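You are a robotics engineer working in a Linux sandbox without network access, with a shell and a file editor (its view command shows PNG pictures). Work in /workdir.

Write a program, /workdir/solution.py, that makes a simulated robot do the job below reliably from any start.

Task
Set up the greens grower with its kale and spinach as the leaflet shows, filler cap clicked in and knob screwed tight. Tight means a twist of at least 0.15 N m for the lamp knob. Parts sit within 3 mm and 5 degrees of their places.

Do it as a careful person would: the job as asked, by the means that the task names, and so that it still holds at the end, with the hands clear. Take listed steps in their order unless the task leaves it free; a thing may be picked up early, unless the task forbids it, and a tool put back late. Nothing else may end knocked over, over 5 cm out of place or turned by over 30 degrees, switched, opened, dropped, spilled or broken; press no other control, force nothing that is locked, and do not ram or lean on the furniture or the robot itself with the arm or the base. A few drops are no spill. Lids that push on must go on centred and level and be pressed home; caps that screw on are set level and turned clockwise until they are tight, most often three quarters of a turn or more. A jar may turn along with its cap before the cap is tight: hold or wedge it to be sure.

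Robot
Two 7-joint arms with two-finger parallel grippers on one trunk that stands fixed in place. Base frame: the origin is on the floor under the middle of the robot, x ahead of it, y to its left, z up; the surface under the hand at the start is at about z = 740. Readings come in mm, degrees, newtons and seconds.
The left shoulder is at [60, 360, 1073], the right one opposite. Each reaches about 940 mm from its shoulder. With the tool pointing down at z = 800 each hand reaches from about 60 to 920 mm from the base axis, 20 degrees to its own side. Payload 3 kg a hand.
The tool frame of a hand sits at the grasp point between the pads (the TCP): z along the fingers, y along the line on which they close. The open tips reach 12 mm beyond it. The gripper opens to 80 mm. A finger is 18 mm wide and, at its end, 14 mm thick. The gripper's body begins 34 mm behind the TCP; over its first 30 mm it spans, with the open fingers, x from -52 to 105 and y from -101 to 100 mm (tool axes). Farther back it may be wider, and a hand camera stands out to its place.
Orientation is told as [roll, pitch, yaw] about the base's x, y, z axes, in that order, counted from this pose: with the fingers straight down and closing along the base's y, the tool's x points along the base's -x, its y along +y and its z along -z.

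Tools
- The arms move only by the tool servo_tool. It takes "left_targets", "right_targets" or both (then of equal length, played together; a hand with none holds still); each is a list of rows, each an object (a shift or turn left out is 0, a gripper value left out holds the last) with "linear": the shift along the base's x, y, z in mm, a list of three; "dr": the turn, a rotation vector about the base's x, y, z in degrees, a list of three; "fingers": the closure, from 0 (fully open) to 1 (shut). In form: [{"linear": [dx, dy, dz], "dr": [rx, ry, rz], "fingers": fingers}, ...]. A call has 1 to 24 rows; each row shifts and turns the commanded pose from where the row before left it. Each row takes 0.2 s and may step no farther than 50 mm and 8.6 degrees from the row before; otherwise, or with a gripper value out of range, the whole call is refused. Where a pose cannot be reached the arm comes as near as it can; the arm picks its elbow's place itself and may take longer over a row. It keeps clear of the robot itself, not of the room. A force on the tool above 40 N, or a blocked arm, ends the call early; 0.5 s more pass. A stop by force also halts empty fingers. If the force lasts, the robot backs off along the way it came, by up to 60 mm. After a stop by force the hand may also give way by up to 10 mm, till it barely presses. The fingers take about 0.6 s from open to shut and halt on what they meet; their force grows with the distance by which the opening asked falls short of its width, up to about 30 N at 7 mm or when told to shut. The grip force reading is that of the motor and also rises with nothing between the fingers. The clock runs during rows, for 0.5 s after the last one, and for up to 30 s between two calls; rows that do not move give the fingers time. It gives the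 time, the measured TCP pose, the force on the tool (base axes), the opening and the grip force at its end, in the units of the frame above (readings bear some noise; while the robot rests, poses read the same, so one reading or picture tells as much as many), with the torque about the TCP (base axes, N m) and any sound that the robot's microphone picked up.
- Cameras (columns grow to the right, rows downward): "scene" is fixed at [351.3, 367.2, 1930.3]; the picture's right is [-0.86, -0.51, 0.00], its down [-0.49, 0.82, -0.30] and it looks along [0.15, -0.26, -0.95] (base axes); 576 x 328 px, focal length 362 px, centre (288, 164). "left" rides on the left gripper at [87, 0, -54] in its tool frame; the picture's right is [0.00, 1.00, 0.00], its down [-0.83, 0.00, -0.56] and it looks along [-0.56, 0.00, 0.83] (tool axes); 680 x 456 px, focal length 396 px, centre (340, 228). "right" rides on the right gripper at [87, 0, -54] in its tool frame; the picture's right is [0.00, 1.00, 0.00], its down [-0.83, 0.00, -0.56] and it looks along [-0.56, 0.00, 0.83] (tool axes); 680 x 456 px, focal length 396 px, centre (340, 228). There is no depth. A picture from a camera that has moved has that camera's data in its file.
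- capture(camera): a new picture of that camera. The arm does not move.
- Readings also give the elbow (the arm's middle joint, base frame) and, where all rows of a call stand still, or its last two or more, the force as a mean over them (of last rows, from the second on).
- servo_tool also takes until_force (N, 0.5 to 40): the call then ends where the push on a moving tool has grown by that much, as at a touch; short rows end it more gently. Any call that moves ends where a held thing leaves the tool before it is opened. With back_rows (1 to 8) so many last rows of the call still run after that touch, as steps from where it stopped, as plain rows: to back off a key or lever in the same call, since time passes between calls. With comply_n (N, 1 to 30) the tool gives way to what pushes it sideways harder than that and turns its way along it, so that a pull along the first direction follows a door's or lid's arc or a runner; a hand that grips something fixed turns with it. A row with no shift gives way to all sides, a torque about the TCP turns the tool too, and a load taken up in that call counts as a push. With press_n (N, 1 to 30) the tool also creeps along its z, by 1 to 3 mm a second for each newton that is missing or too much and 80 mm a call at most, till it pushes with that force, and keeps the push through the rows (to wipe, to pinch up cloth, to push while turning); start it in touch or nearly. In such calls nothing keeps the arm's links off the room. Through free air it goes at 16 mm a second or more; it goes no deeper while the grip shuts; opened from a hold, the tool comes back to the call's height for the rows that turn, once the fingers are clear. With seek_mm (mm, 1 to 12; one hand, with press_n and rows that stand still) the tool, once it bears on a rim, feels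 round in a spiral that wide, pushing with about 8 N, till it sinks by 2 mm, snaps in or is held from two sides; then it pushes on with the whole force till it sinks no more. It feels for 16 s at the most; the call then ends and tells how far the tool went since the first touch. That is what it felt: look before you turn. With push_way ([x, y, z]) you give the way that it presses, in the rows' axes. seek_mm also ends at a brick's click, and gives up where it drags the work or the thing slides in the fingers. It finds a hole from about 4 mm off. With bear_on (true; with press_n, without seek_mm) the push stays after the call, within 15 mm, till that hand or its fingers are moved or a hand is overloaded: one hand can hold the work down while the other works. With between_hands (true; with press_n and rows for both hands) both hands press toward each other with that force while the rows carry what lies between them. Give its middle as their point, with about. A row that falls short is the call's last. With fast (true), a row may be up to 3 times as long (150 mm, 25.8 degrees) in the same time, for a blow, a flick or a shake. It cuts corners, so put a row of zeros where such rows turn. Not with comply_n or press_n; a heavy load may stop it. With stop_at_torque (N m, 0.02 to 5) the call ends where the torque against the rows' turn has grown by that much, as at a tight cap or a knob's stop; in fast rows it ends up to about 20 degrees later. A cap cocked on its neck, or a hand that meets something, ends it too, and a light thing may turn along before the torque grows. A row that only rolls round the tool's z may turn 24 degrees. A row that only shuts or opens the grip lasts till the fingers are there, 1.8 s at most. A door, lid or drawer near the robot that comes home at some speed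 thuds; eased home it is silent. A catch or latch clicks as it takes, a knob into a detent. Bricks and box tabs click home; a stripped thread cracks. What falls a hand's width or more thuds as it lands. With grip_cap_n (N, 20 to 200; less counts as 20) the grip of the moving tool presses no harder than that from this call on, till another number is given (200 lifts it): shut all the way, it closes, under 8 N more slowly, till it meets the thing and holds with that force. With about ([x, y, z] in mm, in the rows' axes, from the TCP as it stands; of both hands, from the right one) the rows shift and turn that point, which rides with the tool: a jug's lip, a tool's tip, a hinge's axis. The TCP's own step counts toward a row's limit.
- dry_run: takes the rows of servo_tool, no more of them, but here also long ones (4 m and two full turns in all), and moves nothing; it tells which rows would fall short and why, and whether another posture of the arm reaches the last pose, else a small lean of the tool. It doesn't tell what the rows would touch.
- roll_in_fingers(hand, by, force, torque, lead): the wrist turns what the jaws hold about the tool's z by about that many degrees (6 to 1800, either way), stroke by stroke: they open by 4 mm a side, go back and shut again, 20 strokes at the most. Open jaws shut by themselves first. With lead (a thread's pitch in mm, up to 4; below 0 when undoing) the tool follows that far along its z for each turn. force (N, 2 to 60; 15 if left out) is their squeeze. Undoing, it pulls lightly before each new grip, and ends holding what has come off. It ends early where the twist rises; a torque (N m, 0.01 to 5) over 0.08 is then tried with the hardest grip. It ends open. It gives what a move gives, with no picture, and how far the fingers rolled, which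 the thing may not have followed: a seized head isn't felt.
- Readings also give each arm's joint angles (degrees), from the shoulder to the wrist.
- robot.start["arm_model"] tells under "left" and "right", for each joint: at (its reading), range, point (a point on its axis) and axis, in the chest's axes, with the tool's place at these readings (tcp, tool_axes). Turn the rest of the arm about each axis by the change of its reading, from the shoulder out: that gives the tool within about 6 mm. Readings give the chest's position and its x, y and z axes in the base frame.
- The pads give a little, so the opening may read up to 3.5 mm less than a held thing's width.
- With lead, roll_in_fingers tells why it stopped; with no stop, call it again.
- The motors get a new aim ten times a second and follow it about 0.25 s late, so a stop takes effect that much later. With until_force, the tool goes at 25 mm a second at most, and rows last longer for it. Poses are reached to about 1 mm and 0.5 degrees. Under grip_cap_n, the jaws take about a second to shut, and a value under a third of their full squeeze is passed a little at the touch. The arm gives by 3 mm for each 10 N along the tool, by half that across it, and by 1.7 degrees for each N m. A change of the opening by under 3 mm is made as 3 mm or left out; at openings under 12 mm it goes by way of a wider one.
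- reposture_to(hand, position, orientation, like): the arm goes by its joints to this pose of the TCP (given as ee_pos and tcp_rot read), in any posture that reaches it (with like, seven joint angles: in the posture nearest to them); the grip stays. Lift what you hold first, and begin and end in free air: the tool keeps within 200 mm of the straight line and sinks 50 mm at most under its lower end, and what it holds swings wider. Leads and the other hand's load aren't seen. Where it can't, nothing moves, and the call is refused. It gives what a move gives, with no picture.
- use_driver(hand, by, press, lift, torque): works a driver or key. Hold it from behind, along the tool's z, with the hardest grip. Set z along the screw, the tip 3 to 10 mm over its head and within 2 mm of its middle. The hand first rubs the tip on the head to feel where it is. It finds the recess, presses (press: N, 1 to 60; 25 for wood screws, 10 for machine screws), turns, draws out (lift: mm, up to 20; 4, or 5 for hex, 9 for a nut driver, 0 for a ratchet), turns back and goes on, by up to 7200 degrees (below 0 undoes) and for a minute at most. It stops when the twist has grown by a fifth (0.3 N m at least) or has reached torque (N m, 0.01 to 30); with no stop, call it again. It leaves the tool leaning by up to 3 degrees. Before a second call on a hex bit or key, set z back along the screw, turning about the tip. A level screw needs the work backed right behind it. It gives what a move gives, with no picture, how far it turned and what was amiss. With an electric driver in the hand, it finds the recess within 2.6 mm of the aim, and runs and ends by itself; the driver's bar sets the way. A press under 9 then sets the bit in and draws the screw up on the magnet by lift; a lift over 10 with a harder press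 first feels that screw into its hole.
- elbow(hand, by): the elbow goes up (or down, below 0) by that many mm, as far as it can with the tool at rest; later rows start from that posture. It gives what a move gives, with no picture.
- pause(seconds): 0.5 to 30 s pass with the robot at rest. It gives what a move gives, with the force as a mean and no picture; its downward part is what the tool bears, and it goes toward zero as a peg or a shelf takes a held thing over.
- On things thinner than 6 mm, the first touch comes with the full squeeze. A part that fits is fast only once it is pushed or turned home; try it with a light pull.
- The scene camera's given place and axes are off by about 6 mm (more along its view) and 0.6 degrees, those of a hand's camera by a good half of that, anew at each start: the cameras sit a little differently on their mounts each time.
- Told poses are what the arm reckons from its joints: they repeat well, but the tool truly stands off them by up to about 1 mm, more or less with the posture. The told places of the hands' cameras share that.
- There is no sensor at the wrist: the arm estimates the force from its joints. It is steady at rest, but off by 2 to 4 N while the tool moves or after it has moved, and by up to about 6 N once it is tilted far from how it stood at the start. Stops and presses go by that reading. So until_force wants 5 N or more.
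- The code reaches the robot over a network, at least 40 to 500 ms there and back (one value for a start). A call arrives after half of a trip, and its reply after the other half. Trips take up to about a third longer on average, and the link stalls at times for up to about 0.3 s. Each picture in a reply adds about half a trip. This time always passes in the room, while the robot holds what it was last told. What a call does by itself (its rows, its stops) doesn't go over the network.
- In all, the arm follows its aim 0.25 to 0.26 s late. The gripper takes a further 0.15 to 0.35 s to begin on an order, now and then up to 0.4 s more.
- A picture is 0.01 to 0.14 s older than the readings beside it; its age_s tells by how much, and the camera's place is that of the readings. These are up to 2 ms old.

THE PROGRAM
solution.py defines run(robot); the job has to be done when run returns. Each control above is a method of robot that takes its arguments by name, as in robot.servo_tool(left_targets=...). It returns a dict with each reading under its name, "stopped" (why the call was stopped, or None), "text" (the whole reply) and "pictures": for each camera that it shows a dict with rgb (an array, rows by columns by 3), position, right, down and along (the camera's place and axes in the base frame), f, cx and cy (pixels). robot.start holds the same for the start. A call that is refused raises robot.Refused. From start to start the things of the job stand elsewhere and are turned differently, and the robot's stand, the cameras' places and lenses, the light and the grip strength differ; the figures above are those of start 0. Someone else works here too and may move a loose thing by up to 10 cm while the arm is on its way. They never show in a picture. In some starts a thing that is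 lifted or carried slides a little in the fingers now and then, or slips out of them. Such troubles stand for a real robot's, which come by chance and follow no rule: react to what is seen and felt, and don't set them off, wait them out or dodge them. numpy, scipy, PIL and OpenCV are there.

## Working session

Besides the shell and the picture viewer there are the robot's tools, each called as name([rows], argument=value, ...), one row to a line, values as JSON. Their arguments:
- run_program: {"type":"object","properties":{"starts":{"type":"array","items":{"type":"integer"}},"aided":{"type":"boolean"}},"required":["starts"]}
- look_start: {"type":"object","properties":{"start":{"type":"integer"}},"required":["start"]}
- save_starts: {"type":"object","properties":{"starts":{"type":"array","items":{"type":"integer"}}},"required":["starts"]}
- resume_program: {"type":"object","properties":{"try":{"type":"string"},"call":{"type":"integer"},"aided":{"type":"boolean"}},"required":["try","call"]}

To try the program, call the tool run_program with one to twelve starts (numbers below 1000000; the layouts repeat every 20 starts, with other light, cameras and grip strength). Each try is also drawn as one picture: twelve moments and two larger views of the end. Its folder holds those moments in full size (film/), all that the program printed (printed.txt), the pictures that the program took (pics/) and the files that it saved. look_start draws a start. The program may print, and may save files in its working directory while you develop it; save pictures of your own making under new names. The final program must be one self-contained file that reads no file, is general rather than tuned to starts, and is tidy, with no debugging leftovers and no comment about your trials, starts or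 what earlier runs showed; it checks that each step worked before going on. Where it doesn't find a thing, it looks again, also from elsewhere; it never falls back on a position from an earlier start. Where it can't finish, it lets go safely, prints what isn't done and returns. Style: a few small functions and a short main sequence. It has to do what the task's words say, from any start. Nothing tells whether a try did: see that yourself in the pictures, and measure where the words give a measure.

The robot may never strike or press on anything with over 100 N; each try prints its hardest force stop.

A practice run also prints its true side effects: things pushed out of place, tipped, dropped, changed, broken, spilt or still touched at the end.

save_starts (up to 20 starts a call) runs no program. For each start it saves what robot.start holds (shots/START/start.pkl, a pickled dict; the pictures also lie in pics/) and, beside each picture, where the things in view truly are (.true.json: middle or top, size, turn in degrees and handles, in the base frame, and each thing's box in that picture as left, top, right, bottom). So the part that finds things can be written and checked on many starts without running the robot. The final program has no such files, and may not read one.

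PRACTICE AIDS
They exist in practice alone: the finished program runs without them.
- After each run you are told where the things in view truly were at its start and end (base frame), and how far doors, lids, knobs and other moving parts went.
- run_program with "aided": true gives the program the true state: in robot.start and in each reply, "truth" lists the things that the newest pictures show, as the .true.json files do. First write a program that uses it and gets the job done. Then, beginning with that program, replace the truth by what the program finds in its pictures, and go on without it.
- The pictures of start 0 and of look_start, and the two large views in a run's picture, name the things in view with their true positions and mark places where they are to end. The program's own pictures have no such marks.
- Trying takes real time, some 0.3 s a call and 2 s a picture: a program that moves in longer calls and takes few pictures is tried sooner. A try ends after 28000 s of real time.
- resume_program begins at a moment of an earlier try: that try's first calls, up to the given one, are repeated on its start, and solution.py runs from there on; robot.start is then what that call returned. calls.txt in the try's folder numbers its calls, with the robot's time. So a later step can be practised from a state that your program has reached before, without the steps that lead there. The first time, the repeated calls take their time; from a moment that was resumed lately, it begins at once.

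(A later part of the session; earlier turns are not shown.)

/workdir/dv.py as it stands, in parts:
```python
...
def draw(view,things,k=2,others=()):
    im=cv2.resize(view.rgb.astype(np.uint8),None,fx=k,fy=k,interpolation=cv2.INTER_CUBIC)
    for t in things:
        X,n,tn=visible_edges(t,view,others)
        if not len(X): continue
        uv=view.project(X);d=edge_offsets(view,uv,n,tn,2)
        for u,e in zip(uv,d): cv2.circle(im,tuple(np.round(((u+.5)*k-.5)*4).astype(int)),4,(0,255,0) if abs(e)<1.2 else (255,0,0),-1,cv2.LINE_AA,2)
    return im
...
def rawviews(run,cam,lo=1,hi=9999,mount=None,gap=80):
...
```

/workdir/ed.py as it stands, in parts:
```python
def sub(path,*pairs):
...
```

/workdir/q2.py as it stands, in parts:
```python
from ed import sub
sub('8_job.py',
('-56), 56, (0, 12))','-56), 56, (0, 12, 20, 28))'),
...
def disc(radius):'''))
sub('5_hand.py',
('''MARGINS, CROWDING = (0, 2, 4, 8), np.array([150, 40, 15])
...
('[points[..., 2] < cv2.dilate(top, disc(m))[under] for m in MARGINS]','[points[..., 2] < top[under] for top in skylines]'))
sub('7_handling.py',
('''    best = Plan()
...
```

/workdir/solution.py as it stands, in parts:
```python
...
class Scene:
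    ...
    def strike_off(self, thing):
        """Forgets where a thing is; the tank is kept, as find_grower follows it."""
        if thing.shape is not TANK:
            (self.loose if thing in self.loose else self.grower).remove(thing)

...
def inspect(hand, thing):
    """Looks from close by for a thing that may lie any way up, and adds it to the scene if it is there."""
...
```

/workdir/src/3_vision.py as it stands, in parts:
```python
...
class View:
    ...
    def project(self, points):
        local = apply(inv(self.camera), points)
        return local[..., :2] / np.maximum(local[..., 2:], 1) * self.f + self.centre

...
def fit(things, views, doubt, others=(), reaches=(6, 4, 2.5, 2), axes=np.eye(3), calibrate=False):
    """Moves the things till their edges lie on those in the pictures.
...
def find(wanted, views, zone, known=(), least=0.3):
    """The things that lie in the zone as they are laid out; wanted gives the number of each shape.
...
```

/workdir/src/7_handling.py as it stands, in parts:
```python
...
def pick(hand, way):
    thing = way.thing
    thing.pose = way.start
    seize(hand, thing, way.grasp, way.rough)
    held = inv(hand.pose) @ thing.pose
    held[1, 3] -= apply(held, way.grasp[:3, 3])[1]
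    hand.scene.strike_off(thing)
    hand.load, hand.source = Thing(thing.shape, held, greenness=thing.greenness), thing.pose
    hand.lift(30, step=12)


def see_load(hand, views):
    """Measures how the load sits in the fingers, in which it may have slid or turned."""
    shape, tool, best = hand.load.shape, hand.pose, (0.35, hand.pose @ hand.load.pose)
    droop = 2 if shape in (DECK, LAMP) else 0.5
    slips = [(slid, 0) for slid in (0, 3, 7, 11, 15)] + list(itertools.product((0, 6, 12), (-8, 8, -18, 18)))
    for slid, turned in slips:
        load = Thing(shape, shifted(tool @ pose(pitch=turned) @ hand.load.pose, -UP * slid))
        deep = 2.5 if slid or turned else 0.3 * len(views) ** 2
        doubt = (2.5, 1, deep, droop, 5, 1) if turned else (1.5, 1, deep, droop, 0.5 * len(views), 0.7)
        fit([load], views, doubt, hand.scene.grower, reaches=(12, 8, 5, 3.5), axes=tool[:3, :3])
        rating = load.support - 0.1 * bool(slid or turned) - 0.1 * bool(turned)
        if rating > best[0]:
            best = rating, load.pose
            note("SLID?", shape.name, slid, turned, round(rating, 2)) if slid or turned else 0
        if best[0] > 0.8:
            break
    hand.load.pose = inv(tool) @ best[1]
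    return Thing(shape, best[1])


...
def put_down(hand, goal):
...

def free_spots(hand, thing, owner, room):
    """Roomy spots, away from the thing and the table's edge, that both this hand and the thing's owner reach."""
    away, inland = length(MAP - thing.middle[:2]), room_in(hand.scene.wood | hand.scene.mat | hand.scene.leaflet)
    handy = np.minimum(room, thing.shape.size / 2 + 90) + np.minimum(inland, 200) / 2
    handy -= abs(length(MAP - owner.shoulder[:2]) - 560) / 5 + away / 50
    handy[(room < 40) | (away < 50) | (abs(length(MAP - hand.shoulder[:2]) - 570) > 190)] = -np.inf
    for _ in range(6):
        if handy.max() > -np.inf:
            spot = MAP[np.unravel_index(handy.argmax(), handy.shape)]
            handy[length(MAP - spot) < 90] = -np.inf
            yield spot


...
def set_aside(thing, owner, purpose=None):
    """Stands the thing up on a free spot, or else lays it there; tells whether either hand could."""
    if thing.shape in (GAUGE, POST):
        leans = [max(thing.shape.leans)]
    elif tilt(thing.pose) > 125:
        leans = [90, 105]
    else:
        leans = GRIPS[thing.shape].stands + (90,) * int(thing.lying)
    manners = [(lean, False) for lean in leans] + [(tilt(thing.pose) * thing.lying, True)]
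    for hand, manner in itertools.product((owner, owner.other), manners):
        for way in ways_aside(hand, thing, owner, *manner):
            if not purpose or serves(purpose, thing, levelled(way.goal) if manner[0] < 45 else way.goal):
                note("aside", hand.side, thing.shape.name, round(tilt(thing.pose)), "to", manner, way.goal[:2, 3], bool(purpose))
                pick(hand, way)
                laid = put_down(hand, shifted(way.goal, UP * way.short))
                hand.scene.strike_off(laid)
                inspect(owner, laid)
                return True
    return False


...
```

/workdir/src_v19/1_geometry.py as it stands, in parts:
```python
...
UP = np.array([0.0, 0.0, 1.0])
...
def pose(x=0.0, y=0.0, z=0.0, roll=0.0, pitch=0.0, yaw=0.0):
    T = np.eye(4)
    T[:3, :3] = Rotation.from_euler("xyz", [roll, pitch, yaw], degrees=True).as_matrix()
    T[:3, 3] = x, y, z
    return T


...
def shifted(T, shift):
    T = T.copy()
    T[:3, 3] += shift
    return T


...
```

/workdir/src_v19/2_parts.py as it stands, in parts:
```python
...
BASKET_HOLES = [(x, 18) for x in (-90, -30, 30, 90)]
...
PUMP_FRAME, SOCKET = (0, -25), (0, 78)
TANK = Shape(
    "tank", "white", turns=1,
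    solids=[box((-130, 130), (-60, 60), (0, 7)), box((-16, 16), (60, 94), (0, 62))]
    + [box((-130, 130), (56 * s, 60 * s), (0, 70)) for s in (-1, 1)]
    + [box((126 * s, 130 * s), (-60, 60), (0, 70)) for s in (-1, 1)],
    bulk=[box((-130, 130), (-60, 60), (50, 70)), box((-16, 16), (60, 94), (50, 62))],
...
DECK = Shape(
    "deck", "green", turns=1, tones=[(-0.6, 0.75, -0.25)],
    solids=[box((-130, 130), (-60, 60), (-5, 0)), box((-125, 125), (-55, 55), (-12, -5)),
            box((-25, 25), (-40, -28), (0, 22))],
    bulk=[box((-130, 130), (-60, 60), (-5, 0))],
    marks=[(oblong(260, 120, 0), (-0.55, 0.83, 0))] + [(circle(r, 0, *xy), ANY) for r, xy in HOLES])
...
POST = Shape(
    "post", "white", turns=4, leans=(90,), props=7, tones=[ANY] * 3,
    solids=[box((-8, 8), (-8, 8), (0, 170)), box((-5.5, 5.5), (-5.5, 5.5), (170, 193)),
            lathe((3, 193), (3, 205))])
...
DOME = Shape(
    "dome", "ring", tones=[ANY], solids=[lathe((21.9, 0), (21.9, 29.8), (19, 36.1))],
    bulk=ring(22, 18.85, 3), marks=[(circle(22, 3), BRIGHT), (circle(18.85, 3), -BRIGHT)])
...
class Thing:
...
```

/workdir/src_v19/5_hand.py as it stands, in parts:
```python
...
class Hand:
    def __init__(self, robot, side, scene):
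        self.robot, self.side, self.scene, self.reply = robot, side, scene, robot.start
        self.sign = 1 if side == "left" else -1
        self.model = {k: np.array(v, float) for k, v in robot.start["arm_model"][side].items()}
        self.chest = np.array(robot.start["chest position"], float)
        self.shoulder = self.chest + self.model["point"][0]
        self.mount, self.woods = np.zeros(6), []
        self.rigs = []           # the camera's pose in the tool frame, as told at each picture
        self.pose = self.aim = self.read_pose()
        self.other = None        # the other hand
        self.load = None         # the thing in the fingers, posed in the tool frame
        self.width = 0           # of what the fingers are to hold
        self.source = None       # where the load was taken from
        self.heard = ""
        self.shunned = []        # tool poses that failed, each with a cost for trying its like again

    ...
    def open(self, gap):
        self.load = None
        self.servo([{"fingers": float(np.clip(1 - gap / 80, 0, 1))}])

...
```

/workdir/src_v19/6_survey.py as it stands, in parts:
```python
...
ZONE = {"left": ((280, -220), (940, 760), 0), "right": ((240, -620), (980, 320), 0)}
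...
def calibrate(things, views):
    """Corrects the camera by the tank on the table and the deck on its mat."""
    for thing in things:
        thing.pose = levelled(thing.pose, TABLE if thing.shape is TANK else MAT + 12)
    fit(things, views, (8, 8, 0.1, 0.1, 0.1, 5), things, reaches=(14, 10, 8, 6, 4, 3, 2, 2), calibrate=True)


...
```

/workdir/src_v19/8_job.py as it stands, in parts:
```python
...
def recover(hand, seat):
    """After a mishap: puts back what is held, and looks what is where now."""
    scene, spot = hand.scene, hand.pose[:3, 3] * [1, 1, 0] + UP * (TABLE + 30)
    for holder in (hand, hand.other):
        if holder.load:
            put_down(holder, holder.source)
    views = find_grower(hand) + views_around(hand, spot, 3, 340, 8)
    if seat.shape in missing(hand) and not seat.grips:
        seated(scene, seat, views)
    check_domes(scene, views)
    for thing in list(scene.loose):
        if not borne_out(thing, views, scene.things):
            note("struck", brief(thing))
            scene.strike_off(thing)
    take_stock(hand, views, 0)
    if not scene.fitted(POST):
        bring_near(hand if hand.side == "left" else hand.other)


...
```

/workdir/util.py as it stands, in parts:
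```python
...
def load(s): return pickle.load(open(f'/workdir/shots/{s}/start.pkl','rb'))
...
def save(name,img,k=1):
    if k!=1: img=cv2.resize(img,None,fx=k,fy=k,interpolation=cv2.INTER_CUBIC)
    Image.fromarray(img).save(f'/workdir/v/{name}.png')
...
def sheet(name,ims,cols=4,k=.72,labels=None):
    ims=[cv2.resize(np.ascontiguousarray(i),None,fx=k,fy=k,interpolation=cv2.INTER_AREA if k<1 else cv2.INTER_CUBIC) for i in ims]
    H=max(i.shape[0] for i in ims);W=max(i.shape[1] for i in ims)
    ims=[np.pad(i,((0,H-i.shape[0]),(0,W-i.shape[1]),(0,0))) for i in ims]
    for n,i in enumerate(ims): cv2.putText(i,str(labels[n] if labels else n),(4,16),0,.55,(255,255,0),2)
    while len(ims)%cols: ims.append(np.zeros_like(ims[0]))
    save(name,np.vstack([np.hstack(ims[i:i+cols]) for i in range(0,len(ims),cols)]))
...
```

View /workdir/v/a.png

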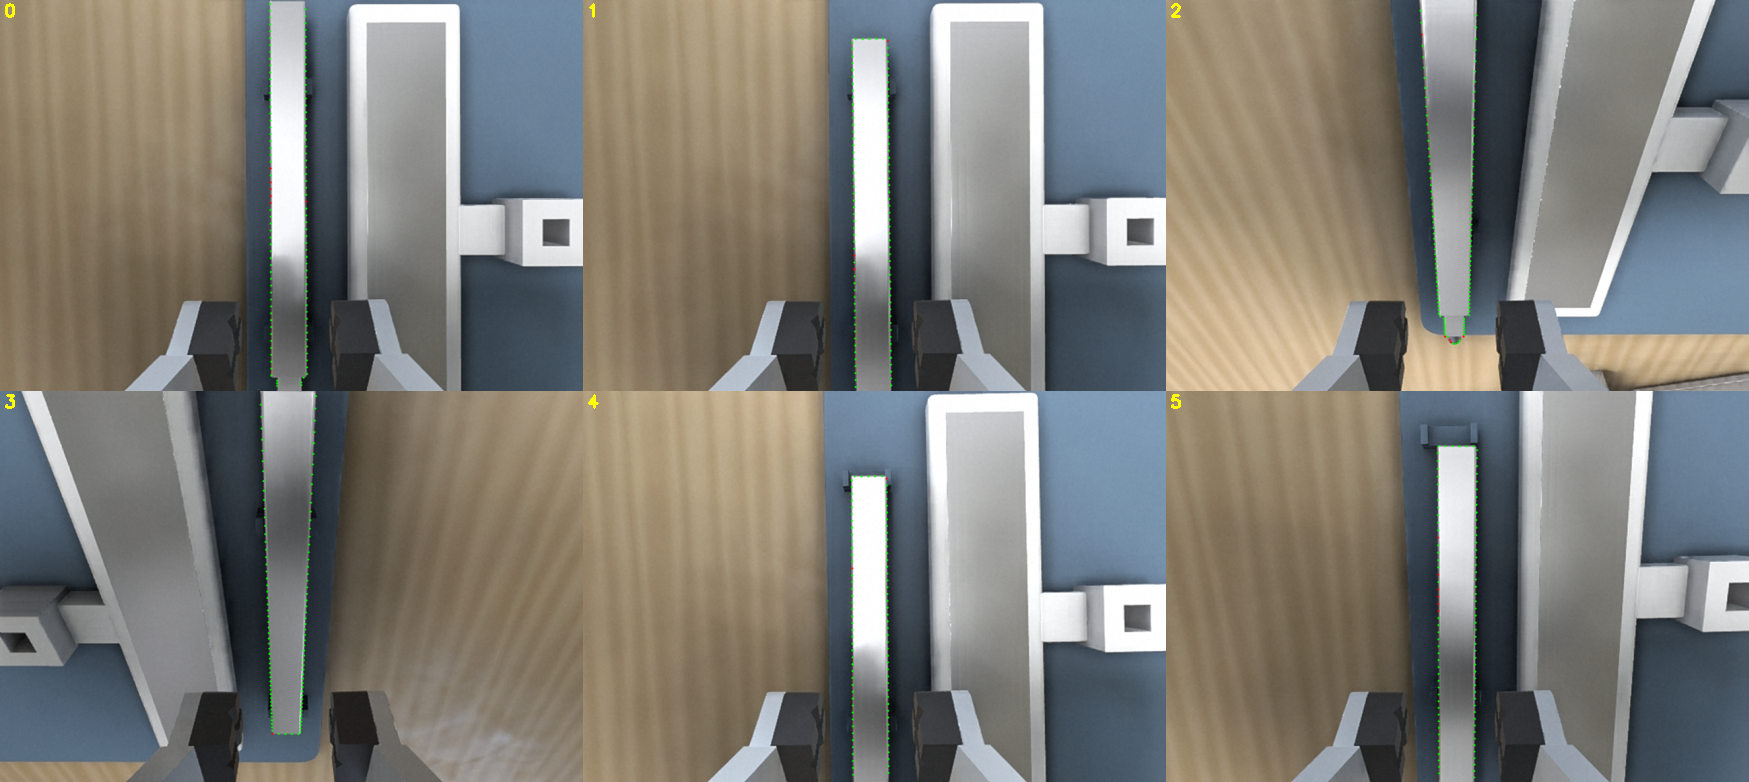

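```bash
cd /workdir && cat > r6.py <<'E'
from dv import *
np.set_printoptions(suppress=True)
run='053_start159'
mount,pp,lp,tp=pickle.load(open('v/r4.pkl','rb'))
R=rawviews(run,'right',1,44)
tank=find({TANK:1},R,ZONE['left'])[0];calibrate([tank],R);print(R[0].mount.round(2),tank.pose[:3,3].round(1),tank.support)
V=rawviews(run,'right',400,717,R[0].mount)
by={v.n:v for v in V}
deck=Thing(DECK,tank.pose@pose(z=75));fit([deck],V[:2],(3,3,.5,.1,.1,1.5),[],reaches=(12,8,5,3,2));print('deck',deck.pose[:3,3].round(1),deck.support)
tank.pose=deck.pose@pose(z=-75)
home=tank.pose@pose(*SOCKET,20);print('home',home[:3,3].round(1))
grower=[tank,deck]+[Thing(DOME,deck.pose@pose(*xy,3)) for xy in BASKET_HOLES]
ims=[]
for ns in ((404,406),(413,),(423,425),(468,470),(478,480),(487,489),(532,534),(597,599),(659,),(715,717)):
    W=[by[n] for n in ns];out=[]
    for up in range(44,110,4):
        t=Thing(POST,shifted(home,UP*up));fit([t],W,(2,2,1.2,1,1,.7),grower,reaches=(12,8,5,3.5))
        out.append((round(t.support,2),up,(t.pose[:3,3]-home[:3,3]).round(1).tolist(),t))
    print(ns,[(o[1],o[2][2],o[0]) for o in out])
    b=max(out,key=lambda o:o[0]);print('   best',b[:3])
    if len(ims)<6:
        for v in W:
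            c=v.project(b[3].middle);im=draw(v,[b[3]],2.5,grower);x=int(np.clip(c[0]*2.5-150,0,1400));ims.append(im[350:,x:x+300])
sheet('a',ims,7,1)
E
python3 r6.py
```

```text
[-0.66 -1.89 -5.99 -0.28 -0.15  0.16] [602.2  10.4 740. ] 0.9589209074187615
deck [602.8  11.  815. ] 0.5122655122655123
home [586.8  87.4 760. ]
(404, 406) [(44, 43.3, np.float64(0.61)), (48, 48.2, np.float64(0.43)), (52, 52.2, np.float64(0.7)), (56, 55.9, np.float64(0.48)), (60, 60.1, np.float64(0.61)), (64, 63.9, np.float64(0.53)), (68, 68.0, np.float64(0.51)), (72, 72.1, np.float64(0.64)), (76, 75.9, np.float64(0.42)), (80, 80.0, np.float64(0.42)), (84, 84.0, np.float64(0.43)), (88, 88.0, np.float64(0.43)), (92, 92.0, np.float64(0.43)), (96, 95.9, np.float64(0.44)), (100, 99.9, np.float64(0.42)), (104, 103.9, np.float64(0.43)), (108, 107.8, np.float64(0.47))]
   best (np.float64(0.7), 52, [-0.1, -1.0, 52.2])
(413,) [(44, 44.0, np.float64(0.45)), (48, 48.1, np.float64(0.55)), (52, 52.0, np.float64(0.55)), (56, 56.1, np.float64(0.6)), (60, 60.0, np.float64(0.65)), (64, 63.8, np.float64(0.5)), (68, 68.3, np.float64(0.73)), (72, 72.5, np.float64(0.7)), (76, 75.6, np.float64(0.79)), (80, 79.9, np.float64(0.36)), (84, 84.0, np.float64(0.42)), (88, 88.0, np.float64(0.42)), (92, 92.0, np.float64(0.42)), (96, 96.0, np.float64(0.46)), (100, 99.9, np.float64(0.54)), (104, 104.0, np.float64(0.44)), (108, 108.0, np.float64(0.44))]
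   best (np.float64(0.79), 76, [-0.4, 0.1, 75.6])
(423, 425) [(44, 43.8, np.float64(0.48)), (48, 47.8, np.float64(0.47)), (52, 52.4, np.float64(0.49)), (56, 56.0, np.float64(0.46)), (60, 60.1, np.float64(0.56)), (64, 63.9, np.float64(0.41)), (68, 68.2, np.float64(0.54)), (72, 71.9, np.float64(0.61)), (76, 76.3, np.float64(0.71)), (80, 79.4, np.float64(0.43)), (84, 83.9, np.float64(0.44)), (88, 88.0, np.float64(0.44)), (92, 92.0, np.float64(0.39)), (96, 96.0, np.float64(0.38)), (100, 100.0, np.float64(0.4)), (104, 104.0, np.float64(0.4)), (108, 108.0, np.float64(0.4))]
   best (np.float64(0.71), 76, [-0.6, -1.4, 76.3])
(468, 470) [(44, 43.7, np.float64(0.5)), (48, 47.8, np.float64(0.35)), (52, 52.1, np.float64(0.57)), (56, 56.0, np.float64(0.58)), (60, 59.9, np.float64(0.56)), (64, 63.9, np.float64(0.35)), (68, 68.3, np.float64(0.59)), (72, 71.9, np.float64(0.56)), (76, 76.6, np.float64(0.54)), (80, 80.4, np.float64(0.81)), (84, 83.4, np.float64(0.47)), (88, 88.2, np.float64(0.5)), (92, 91.9, np.float64(0.49)), (96, 96.1, np.float64(0.53)), (100, 99.9, np.float64(0.43)), (104, 104.0, np.float64(0.5)), (108, 107.9, np.float64(0.42))]
   best (np.float64(0.81), 80, [-1.3, 0.7, 80.4])
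(478, 480) [(44, 43.8, np.float64(0.5)), (48, 48.1, np.float64(0.49)), (52, 51.9, np.float64(0.52)), (56, 56.4, np.float64(0.39)), (60, 59.9, np.float64(0.58)), (64, 63.8, np.float64(0.44)), (68, 68.1, np.float64(0.6)), (72, 71.8, np.float64(0.48)), (76, 76.0, np.float64(0.42)), (80, 80.4, np.float64(0.35)), (84, 84.7, np.float64(0.79)), (88, 87.5, np.float64(0.8)), (92, 91.8, np.float64(0.65)), (96, 96.2, np.float64(0.54)), (100, 99.9, np.float64(0.42)), (104, 104.0, np.float64(0.42)), (108, 108.0, np.float64(0.41))]
   best (np.float64(0.8), 88, [-0.6, -0.8, 87.5])
(487, 489) [(44, 43.9, np.float64(0.47)), (48, 47.9, np.float64(0.36)), (52, 52.0, np.float64(0.53)), (56, 56.0, np.float64(0.37)), (60, 59.9, np.float64(0.54)), (64, 64.0, np.float64(0.51)), (68, 68.0, np.float64(0.52)), (72, 71.8, np.float64(0.47)), (76, 76.0, np.float64(0.48)), (80, 80.2, np.float64(0.34)), (84, 84.4, np.float64(0.45)), (88, 88.5, np.float64(0.82)), (92, 91.4, np.float64(0.72)), (96, 95.8, np.float64(0.41)), (100, 99.9, np.float64(0.52)), (104, 104.0, np.float64(0.41)), (108, 108.0, np.float64(0.41))]
   best (np.float64(0.82), 88, [-0.3, -0.6, 88.5])
(532, 534) [(44, 44.1, np.float64(0.45)), (48, 48.2, np.float64(0.39)), (52, 52.1, np.float64(0.43)), (56, 56.2, np.float64(0.46)), (60, 60.1, np.float64(0.46)), (64, 64.1, np.float64(0.35)), (68, 68.4, np.float64(0.58)), (72, 71.3, np.float64(0.56)), (76, 76.0, np.float64(0.38)), (80, 80.2, np.float64(0.41)), (84, 84.1, np.float64(0.36)), (88, 88.5, np.float64(0.35)), (92, 92.6, np.float64(0.74)), (96, 95.5, np.float64(0.55)), (100, 100.0, np.float64(0.4)), (104, 104.0, np.float64(0.45)), (108, 108.0, np.float64(0.44))]
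   best (np.float64(0.74), 92, [-3.1, 2.8, 92.6])
(597, 599) [(44, 44.1, np.float64(0.5)), (48, 47.8, np.float64(0.37)), (52, 52.0, np.float64(0.53)), (56, 56.5, np.float64(0.49)), (60, 60.0, np.float64(0.55)), (64, 63.7, np.float64(0.37)), (68, 68.3, np.float64(0.59)), (72, 71.8, np.float64(0.58)), (76, 75.8, np.float64(0.33)), (80, 80.1, np.float64(0.33)), (84, 84.0, np.float64(0.36)), (88, 88.1, np.float64(0.41)), (92, 92.4, np.float64(0.36)), (96, 96.3, np.float64(0.77)), (100, 99.5, np.float64(0.41)), (104, 104.0, np.float64(0.43)), (108, 108.0, np.float64(0.42))]
   best (np.float64(0.77), 96, [-2.7, -0.3, 96.3])
(659,) [(44, 44.1, np.float64(0.39)), (48, 48.1, np.float64(0.42)), (52, 52.0, np.float64(0.44)), (56, 55.9, np.float64(0.32)), (60, 59.9, np.float64(0.38)), (64, 64.0, np.float64(0.4)), (68, 67.9, np.float64(0.33)), (72, 72.0, np.float64(0.32)), (76, 76.1, np.float64(0.43)), (80, 79.9, np.float64(0.33)), (84, 84.0, np.float64(0.34)), (88, 88.0, np.float64(0.34)), (92, 92.0, np.float64(0.35)), (96, 96.3, np.float64(0.38)), (100, 100.0, np.float64(0.57)), (104, 103.7, np.float64(0.39)), (108, 108.0, np.float64(0.39))]
   best (np.float64(0.57), 100, [-1.2, 0.2, 100.0])
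(715, 717) [(44, 43.9, np.float64(0.41)), (48, 48.0, np.float64(0.34)), (52, 52.1, np.float64(0.39)), (56, 56.3, np.float64(0.39)), (60, 60.0, np.float64(0.41)), (64, 63.8, np.float64(0.42)), (68, 68.0, np.float64(0.46)), (72, 71.9, np.float64(0.39)), (76, 76.0, np.float64(0.41)), (80, 79.9, np.float64(0.46)), (84, 84.1, np.float64(0.34)), (88, 88.1, np.float64(0.34)), (92, 92.0, np.float64(0.35)), (96, 96.1, np.float64(0.38)), (100, 100.5, np.float64(0.39)), (104, 104.0, np.float64(0.73)), (108, 107.7, np.float64(0.58))]
   best (np.float64(0.73), 104, [-0.1, -5.7, 104.0])
```

View /workdir/v/a.png

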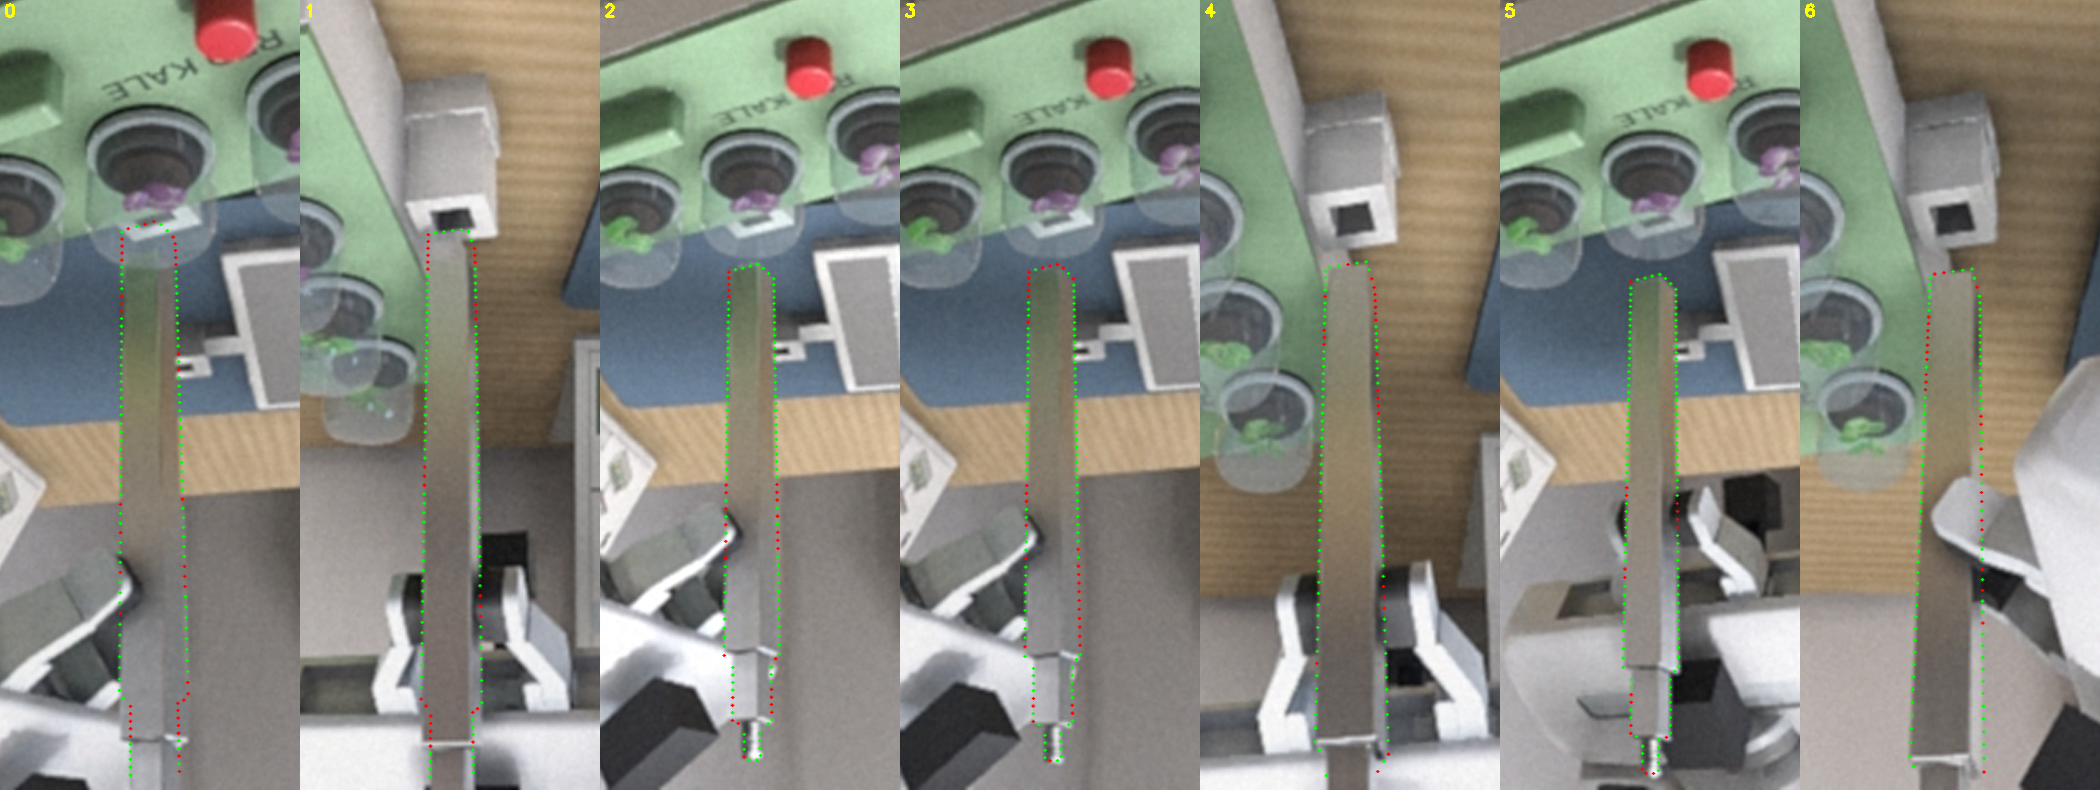

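```bash
cd /workdir && cat > t1.py <<'E'
from PIL import Image,ImageDraw
import glob,sys,os
run,lo,hi=sys.argv[1],int(sys.argv[2]),int(sys.argv[3])
fs=[f for f in sorted(glob.glob(f'runs/{run}/pics/*.png'),key=lambda f:int(os.path.basename(f).split('_')[0])) if lo<=int(os.path.basename(f).split('_')[0])<=hi][:20]
W=Image.new('RGB',(1800,241*((len(fs)+4)//5)))
for i,f in enumerate(fs):
    t=Image.open(f).convert('RGB').resize((360,241));ImageDraw.Draw(t).text((4,2),os.path.basename(f),fill=(255,0,0));W.paste(t,(360*(i%5),241*(i//5)))
W.save('v/'+(sys.argv[4] if len(sys.argv)>4 else 'a')+'.png')
E
for r in 053_start157 053_start158; do cat runs/$r/printed.txt; ls runs/$r/pics | grep png | sort -n | sed 's/_left.png/L/;s/_right.png/R/' | tr '\n' ' '; echo; done
```

```text
Trying the deck again, as the deck is not seen in its place.
000L 000R 000_scene.png 003L 006L 008L 011L 014L 017L 019L 022L 027L 040L 043L 047R 049R 052R 054R 057R 059R 062R 064R 069R 077R 086R 089R 091R 096R 104R 106R 112R 116R 118R 122L 124L 129L 136L 139L 144L 146R 149R 157L 161L 163L 165L 168L 170L 172L 174L 177L 179L 181L 183L 185L 188L 190L 192L 194L 197L 199L 201L 204L 206L 208L 210L 212L 217L 224L 226L 231L 234R 236R 243L 250R 257R 259R 265R 270R 277R 279R 285R 290R 297R 299R 305R 310R 320L 323L 332R 334R 338R 346R 348R 353R 358R 365R 367R 373R 378R 385R 387R 392R 398R 409L 411L 421R 423R 427R 434R 436R 441R 447R 454R 456R 461R 466R 474R 476R 481R 486R 493R 495R 500R 506R 513R 515R 520R 525R 532R 534R 541R 545L 547L 551L 569R 578L 580L 582L 584L 588L 595L 597L 603L 609R 616R 618R 628R 
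Trying the dome again, as the grower is not where it was.
000L 000R 000_scene.png 004L 006L 009L 011L 015L 018L 020L 023L 028L 041L 044L 048R 050R 053R 055R 058R 060R 063R 065R 070R 078R 080R 086R 088L 091L 098R 102L 105L 109L 117L 120L 125L 132R 140R 142R 147R 153R 161R 163R 168R 174R 181R 183R 189R 194R 202R 204R 210R 215R 222R 225R 230R 235R 243R 245R 250R 256R 263R 265R 270R 276R 283R 285R 291R 296R 304R 306R 311R 316R 324R 326R 329R 337R 339R 342R 344R 346R 350R 357R 359R 365R 370R 377R 379R 385R 390R 397R 399R 404R 410R 417R 419R 424R 430R 437R 439R 445R 451L 453L 457L 469R 481L 483L 485L 487L 491L 499L 501L 506L 512R 519R 521R 532R 
```

```bash
cd /workdir && python3 t1.py 053_start157 122 179 a && python3 t1.py 053_start158 304 365 b
```

```text
(no output)
```

View /workdir/v/a.png

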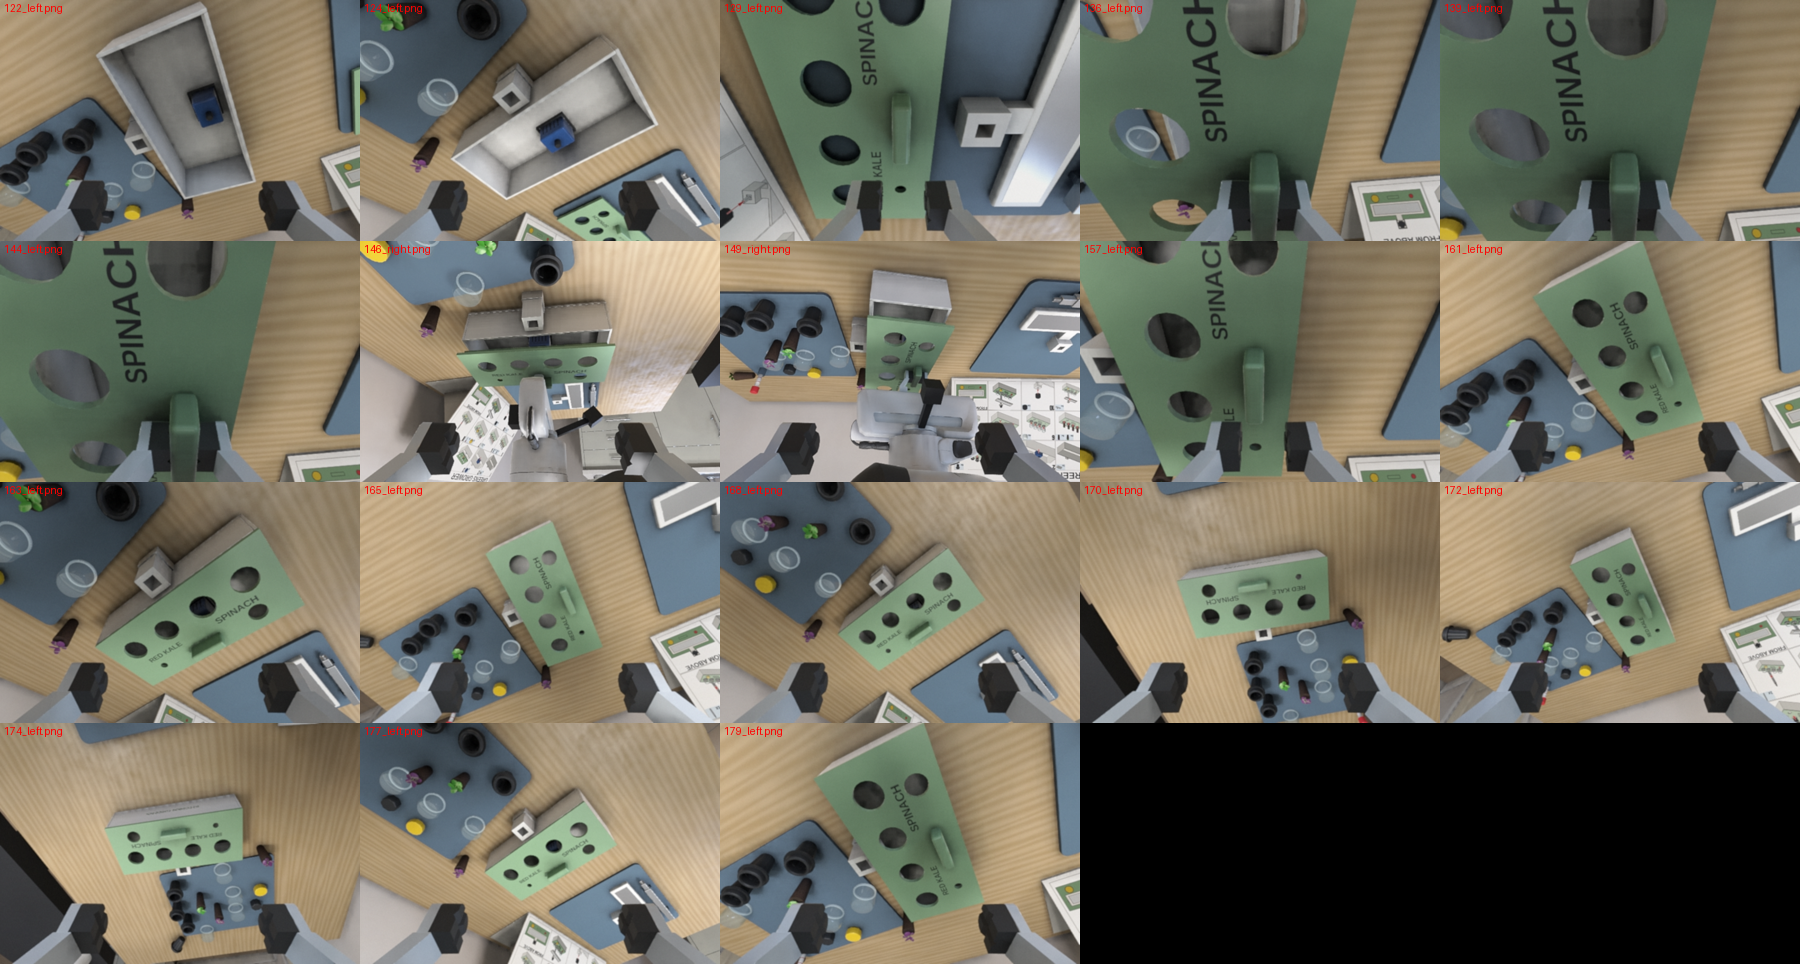

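View /workdir/v/b.png

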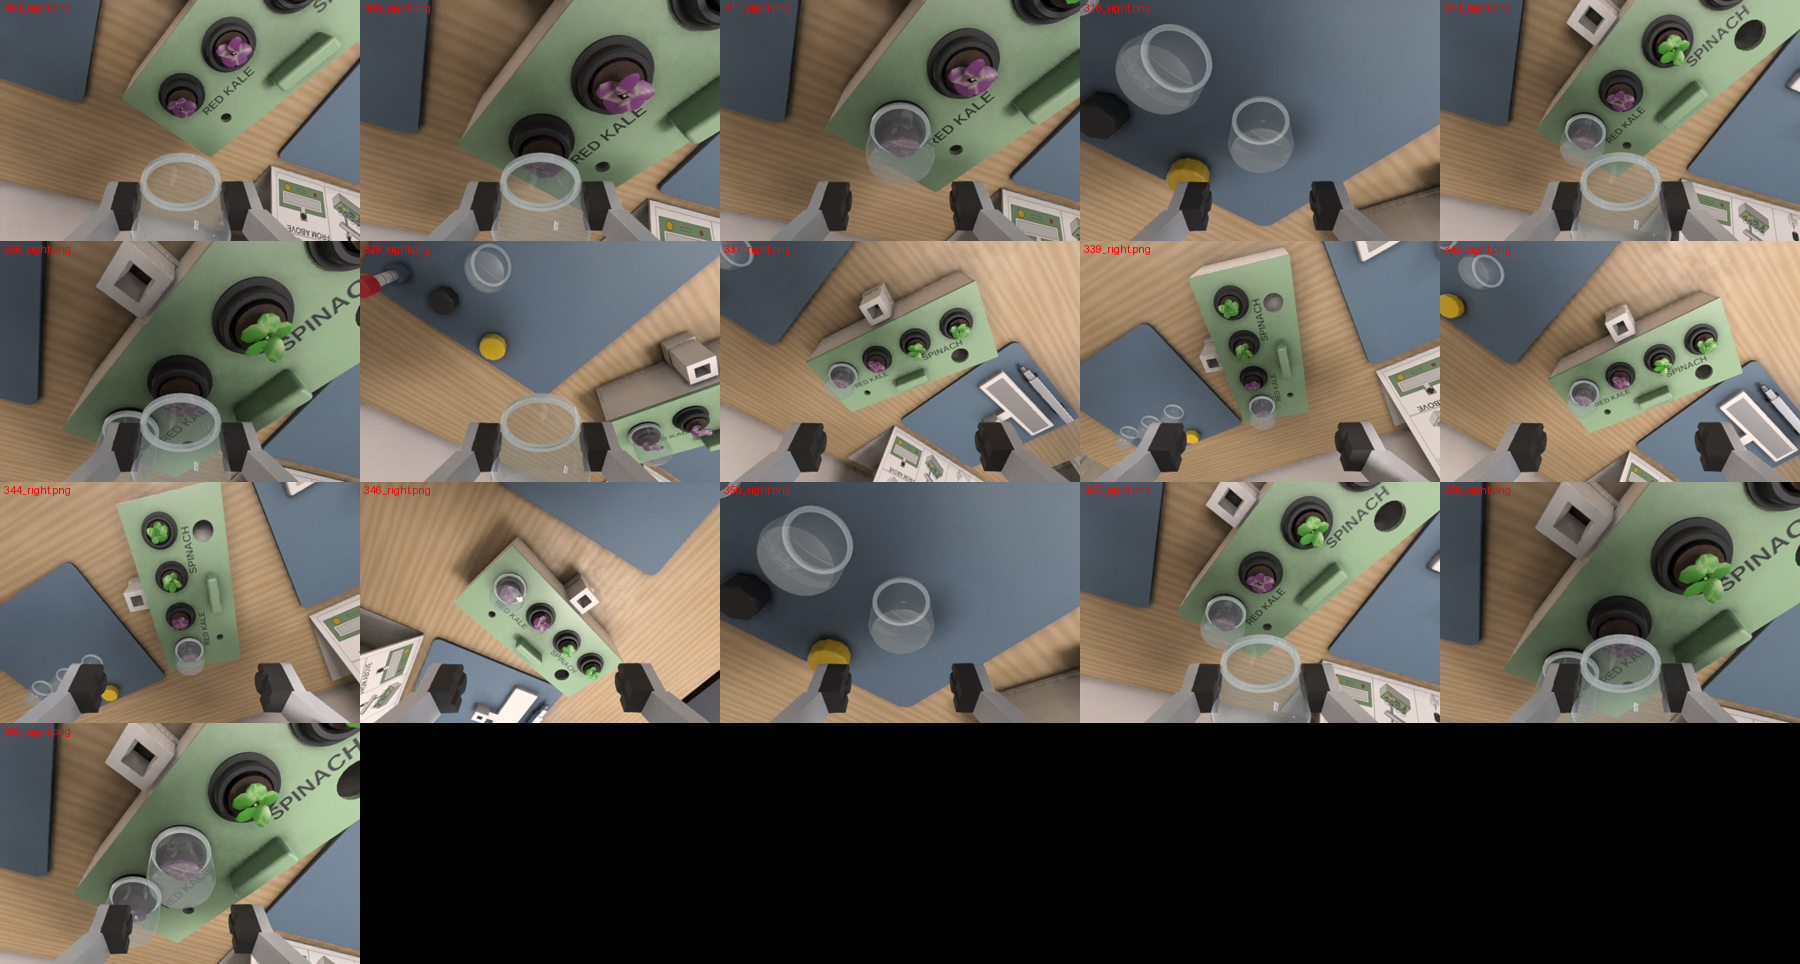

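```bash
cd /workdir && cp solution.py final_v19.py && cat > e1.py <<'E'
from ed import sub
sub('5_hand.py',
("""        self.width = 0           # of what the fingers are to hold
""","""        self.gripped = None      # its pose there when the fingers shut
        self.width = 0           # of what the fingers are to hold
"""))
sub('7_handling.py',
("""    hand.load, hand.source = Thing(thing.shape, held, greenness=thing.greenness), thing.pose
""","""    hand.load, hand.gripped, hand.source = Thing(thing.shape, held, greenness=thing.greenness), held, thing.pose
"""),
("""    slips = [(slid, 0) for slid in (0, 3, 7, 11, 15)] + list(itertools.product((0, 6, 12), (-8, 8, -18, 18)))
""","""    back = tool[2] @ (hand.load.pose - hand.gripped)[:, 3]     # undoes the slide that was measured before
    slips = [(slid, 0) for slid in [0] + [back] * int(back < -3) + [3, 7, 11, 15]]
    slips += itertools.product((0, 6, 12), (-8, 8, -18, 18))
"""),
("""def free_spots(""","""def lay_down(hand, goal, owner):
    \"\"\"Puts the load down and has its owner look how it has come to lie.\"\"\"
    laid = put_down(hand, goal)
    hand.scene.strike_off(laid)
    inspect(owner, laid)


def free_spots("""),
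("""                laid = put_down(hand, shifted(way.goal, UP * way.short))
                hand.scene.strike_off(laid)
                inspect(owner, laid)
""","""                lay_down(hand, shifted(way.goal, UP * way.short), owner)
"""))
sub('8_job.py',
("""            put_down(holder, holder.source)
""","""            lay_down(holder, holder.source, holder)
"""))
E
cat ed.py; python3 e1.py && diff -r src src_v19; cat build.sh lg.sh resume.sh; sed -n 140,234p src/5_hand.py; grep -n "def find_fallen" -A32 src/*.py
```

```text
def sub(path,*pairs):
    path='/workdir/src/'+path if '/' not in path else path
    s=open(path).read()
    for a,b in pairs:
        if isinstance(a,tuple):
            i=s.index(a[0]);j=s.index(a[1],i) if a[1] else len(s);s=s[:i]+b+s[j:]
        else:
            assert s.count(a)==1,(path,a,s.count(a));s=s.replace(a,b)
    open(path,'w').write(s)
diff -r src/5_hand.py src_v19/5_hand.py
35d34
<         self.gripped = None      # its pose there when the fingers shut
diff -r src/7_handling.py src_v19/7_handling.py
164c164
<     hand.load, hand.gripped, hand.source = Thing(thing.shape, held, greenness=thing.greenness), held, thing.pose
---
>     hand.load, hand.source = Thing(thing.shape, held, greenness=thing.greenness), thing.pose
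172,174c172
<     back = tool[2] @ (hand.load.pose - hand.gripped)[:, 3]     # undoes the slide that was measured before
<     slips = [(slid, 0) for slid in [0] + [back] * int(back < -3) + [3, 7, 11, 15]]
<     slips += itertools.product((0, 6, 12), (-8, 8, -18, 18))
---
>     slips = [(slid, 0) for slid in (0, 3, 7, 11, 15)] + list(itertools.product((0, 6, 12), (-8, 8, -18, 18)))
207,213d204
< def lay_down(hand, goal, owner):
<     """Puts the load down and has its owner look how it has come to lie."""
<     laid = put_down(hand, goal)
<     hand.scene.strike_off(laid)
<     inspect(owner, laid)
< 
< 
263c254,256
<                 lay_down(hand, shifted(way.goal, UP * way.short), owner)
---
>                 laid = put_down(hand, shifted(way.goal, UP * way.short))
>                 hand.scene.strike_off(laid)
>                 inspect(owner, laid)
diff -r src/8_job.py src_v19/8_job.py
260c260
<             lay_down(holder, holder.source, holder)
---
>             put_down(holder, holder.source)
#!/bin/bash
cd /workdir
if [ "$1" = final ]; then cat src/[1-9]*.py | grep -vE '^\s*note\(' > solution.py; else cat src/[1-9]*.py dev.py > solution.py; fi
python3 -c "import ast;ast.parse(open('solution.py').read())"
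#!/bin/bash
# usage: lg.sh run from to
f=$(ls -d /workdir/runs/$1*|head -1)/log.txt
awk -v a=${2:-0} -v b=${3:-99999} '{if($2~/^#/){n=substr($2,2)+0}; if(n>=a&&n<=b)print}' $f | grep -v capture | sed "s/'grip_cap_n'/cap/;s/'until_force'/until/;s/'//g;s/, /,/g;s/  */ /g;s/: /:/g" | cut -c1-${4:-260}
#!/bin/bash
# usage: resume.sh RUN step [upto]
cd /workdir; ./build.sh; d=$(ls -d runs/$1*|head -1); f=$d/state$(printf %02d $2).z
echo "_STATE='$(base64 -w0 $f)';_UPTO=${3:-99}" >> solution.py; grep "STEP $2 " $d/log.txt; basename $d
            self.lift(rise)
            goal = shifted(goal, UP * rise)
            joints, cost = self.postures([goal])
        if np.isinf(cost[0]):
            raise Refusal("a pose is out of reach")
        angles = Rotation.from_matrix((goal @ DOWN)[:3, :3]).as_euler("xyz", degrees=True)
        stopped = self.call(self.robot.reposture_to, hand=self.side, position=goal[:3, 3].tolist(),
                            orientation=angles.tolist(), like=joints[0].tolist())
        self.aim = self.pose if stopped else goal
        if stopped:
            raise Mishap(stopped)

    def upright(self, tool):
        """A pose near this one, above everything, with the fingers straight down."""
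        spot = apply(tool, [0, 0, -60])[:2]
        down = pose(*spot, yaw=heading(spot - self.shoulder[:2])) @ DOWN
        return shifted(down, UP * (self.cruising_height(down, self.load) + 30))

    def swing(self, goal):
        """Goes through free air by the joints; if they find no way to or from a leaning pose, by upright ones."""
        detour = [self.upright(T) for T in (self.aim, goal) if tilt(T) < 145]
        for way in [[goal]] + [detour + [goal]] * bool(detour):
            with contextlib.suppress(Refusal):
                for T in way:
                    self.reposture(T)
                return
        self.shunned.append((goal, np.inf))
        raise Refusal("the arm finds no way")

    def servo(self, rows, **options):
        return self.call(self.robot.servo_tool, **{f"{self.side}_targets": rows}, **options)

    def move(self, goal, step=40, **options):
        """Goes straight to the goal; returns why it stopped short, if it did."""
        shift, turn = goal[:3, 3] - self.aim[:3, 3], turn_between(self.aim, goal)
        count = int(max(length(shift) / step, length(turn) / 8)) + 1
        row = {"linear": (shift / count).tolist(), "dr": (turn / count).tolist()}
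        for done in range(0, count, 24):
            stopped = self.servo([row] * min(24, count - done), **options)
            if stopped:
                self.aim = self.pose
                return stopped
        self.aim = goal
        return None

    def go(self, goal, step=40, **options):
        stopped = self.move(goal, step, **options)
        if stopped:
            raise Mishap(stopped)

    def lift(self, by, step=40):
        self.go(shifted(self.aim, UP * by), step)

    def cruise(self, goal):
        """Up above everything and across till it is over the goal."""
        here, there = (self.cruising_height(T, self.load) for T in (self.aim, goal))
        if self.aim[2, 3] < here - 2:
            self.lift(here - self.aim[2, 3])
        self.swing(shifted(goal, UP * max(0, there - goal[2, 3])))

    def park(self):
        goal = pose(380, 540 * self.sign, 1060) @ DOWN
        if length((self.aim - goal)[:3, 3]) > 20:
            self.cruise(goal)

    def travel(self, goal):
        """Goes to above the goal, once the other hand, if it is idle, is out of the way."""
        if not self.other.load:
            self.other.park()
        self.cruise(goal)

    def open(self, gap):
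        self.load = None
        self.servo([{"fingers": float(np.clip(1 - gap / 80, 0, 1))}])

    def shut(self, force=200):
        self.servo([{"fingers": 1.0}, {}], grip_cap_n=force)

    def press(self, force, seconds=0.6, **options):
        """Pushes straight down with that force."""
        self.servo([{}] * int(seconds / 0.2 + 0.5), press_n=force, push_way=[0, 0, -1], **options)
        self.aim = self.pose

    def look(self):
        """Takes a picture; its place gives the tool's pose with less noise than the readings do."""
        picture = self.robot.capture(camera=self.side)["pictures"][self.side]
        self.rigs.append(inv(self.read_pose()) @ camera_pose(picture))
        self.pose = camera_pose(picture) @ inv(np.mean(self.rigs, axis=0))
        return View(picture, self.mount, self.woods, self.pose, self.gap)

    def eyeing(self, point, distance, yaw, pitch):
        """The tool pose, above everything, at which its camera looks at the point from at least that far."""
        tool = pose(pitch=pitch, yaw=yaw) @ DOWN
        lens, sight = apply(tool, [LENS, SIGHT])
        distance = max(distance, (point[2] - lens[2] - self.cruising_height(tool)) / sight[2])
src/3_vision.py:463:def find_fallen(scene, wanted, views, zones, tries, least):
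src/3_vision.py-464-    """The things that lie any way up in the zones, and neither float nor sink into the table."""
src/3_vision.py-465-    rated, top = [], cv2.dilate(scene.obstacles(), disc(4))
src/3_vision.py-466-    ground, views = cv2.erode(scene.floor(), disc(10)), scene.past_leaflet(views)
src/3_vision.py-467-    for shape, zone in itertools.product(wanted, zones):
src/3_vision.py-468-        for rating, thing in candidates(shape, views, zone, scene.things, tries, True):
src/3_vision.py-469-            skin = apply(thing.pose, shape.skin)
src/3_vision.py-470-            sunk, afloat = (ground[cells(skin)] - skin[:, 2]).max(), (skin[:, 2] - top[cells(skin)]).min()
src/3_vision.py-471-            rated.append((rating - 0.03 * max(0, sunk - 1.5) - 0.01 * max(0, afloat - 4), thing))
src/3_vision.py-472-    found = best_of(rated, wanted, views, scene.things, least)
src/3_vision.py-473-    for thing in found:
src/3_vision.py-474-        thing.pose = right_way_round(thing, views)
src/3_vision.py-475-    return found
src/3_vision.py-476-
src/3_vision.py-477-
src/3_vision.py-478-def zone_around(point, reach, rise=0):
src/3_vision.py-479-    return point[:2] - reach, point[:2] + reach, rise
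```

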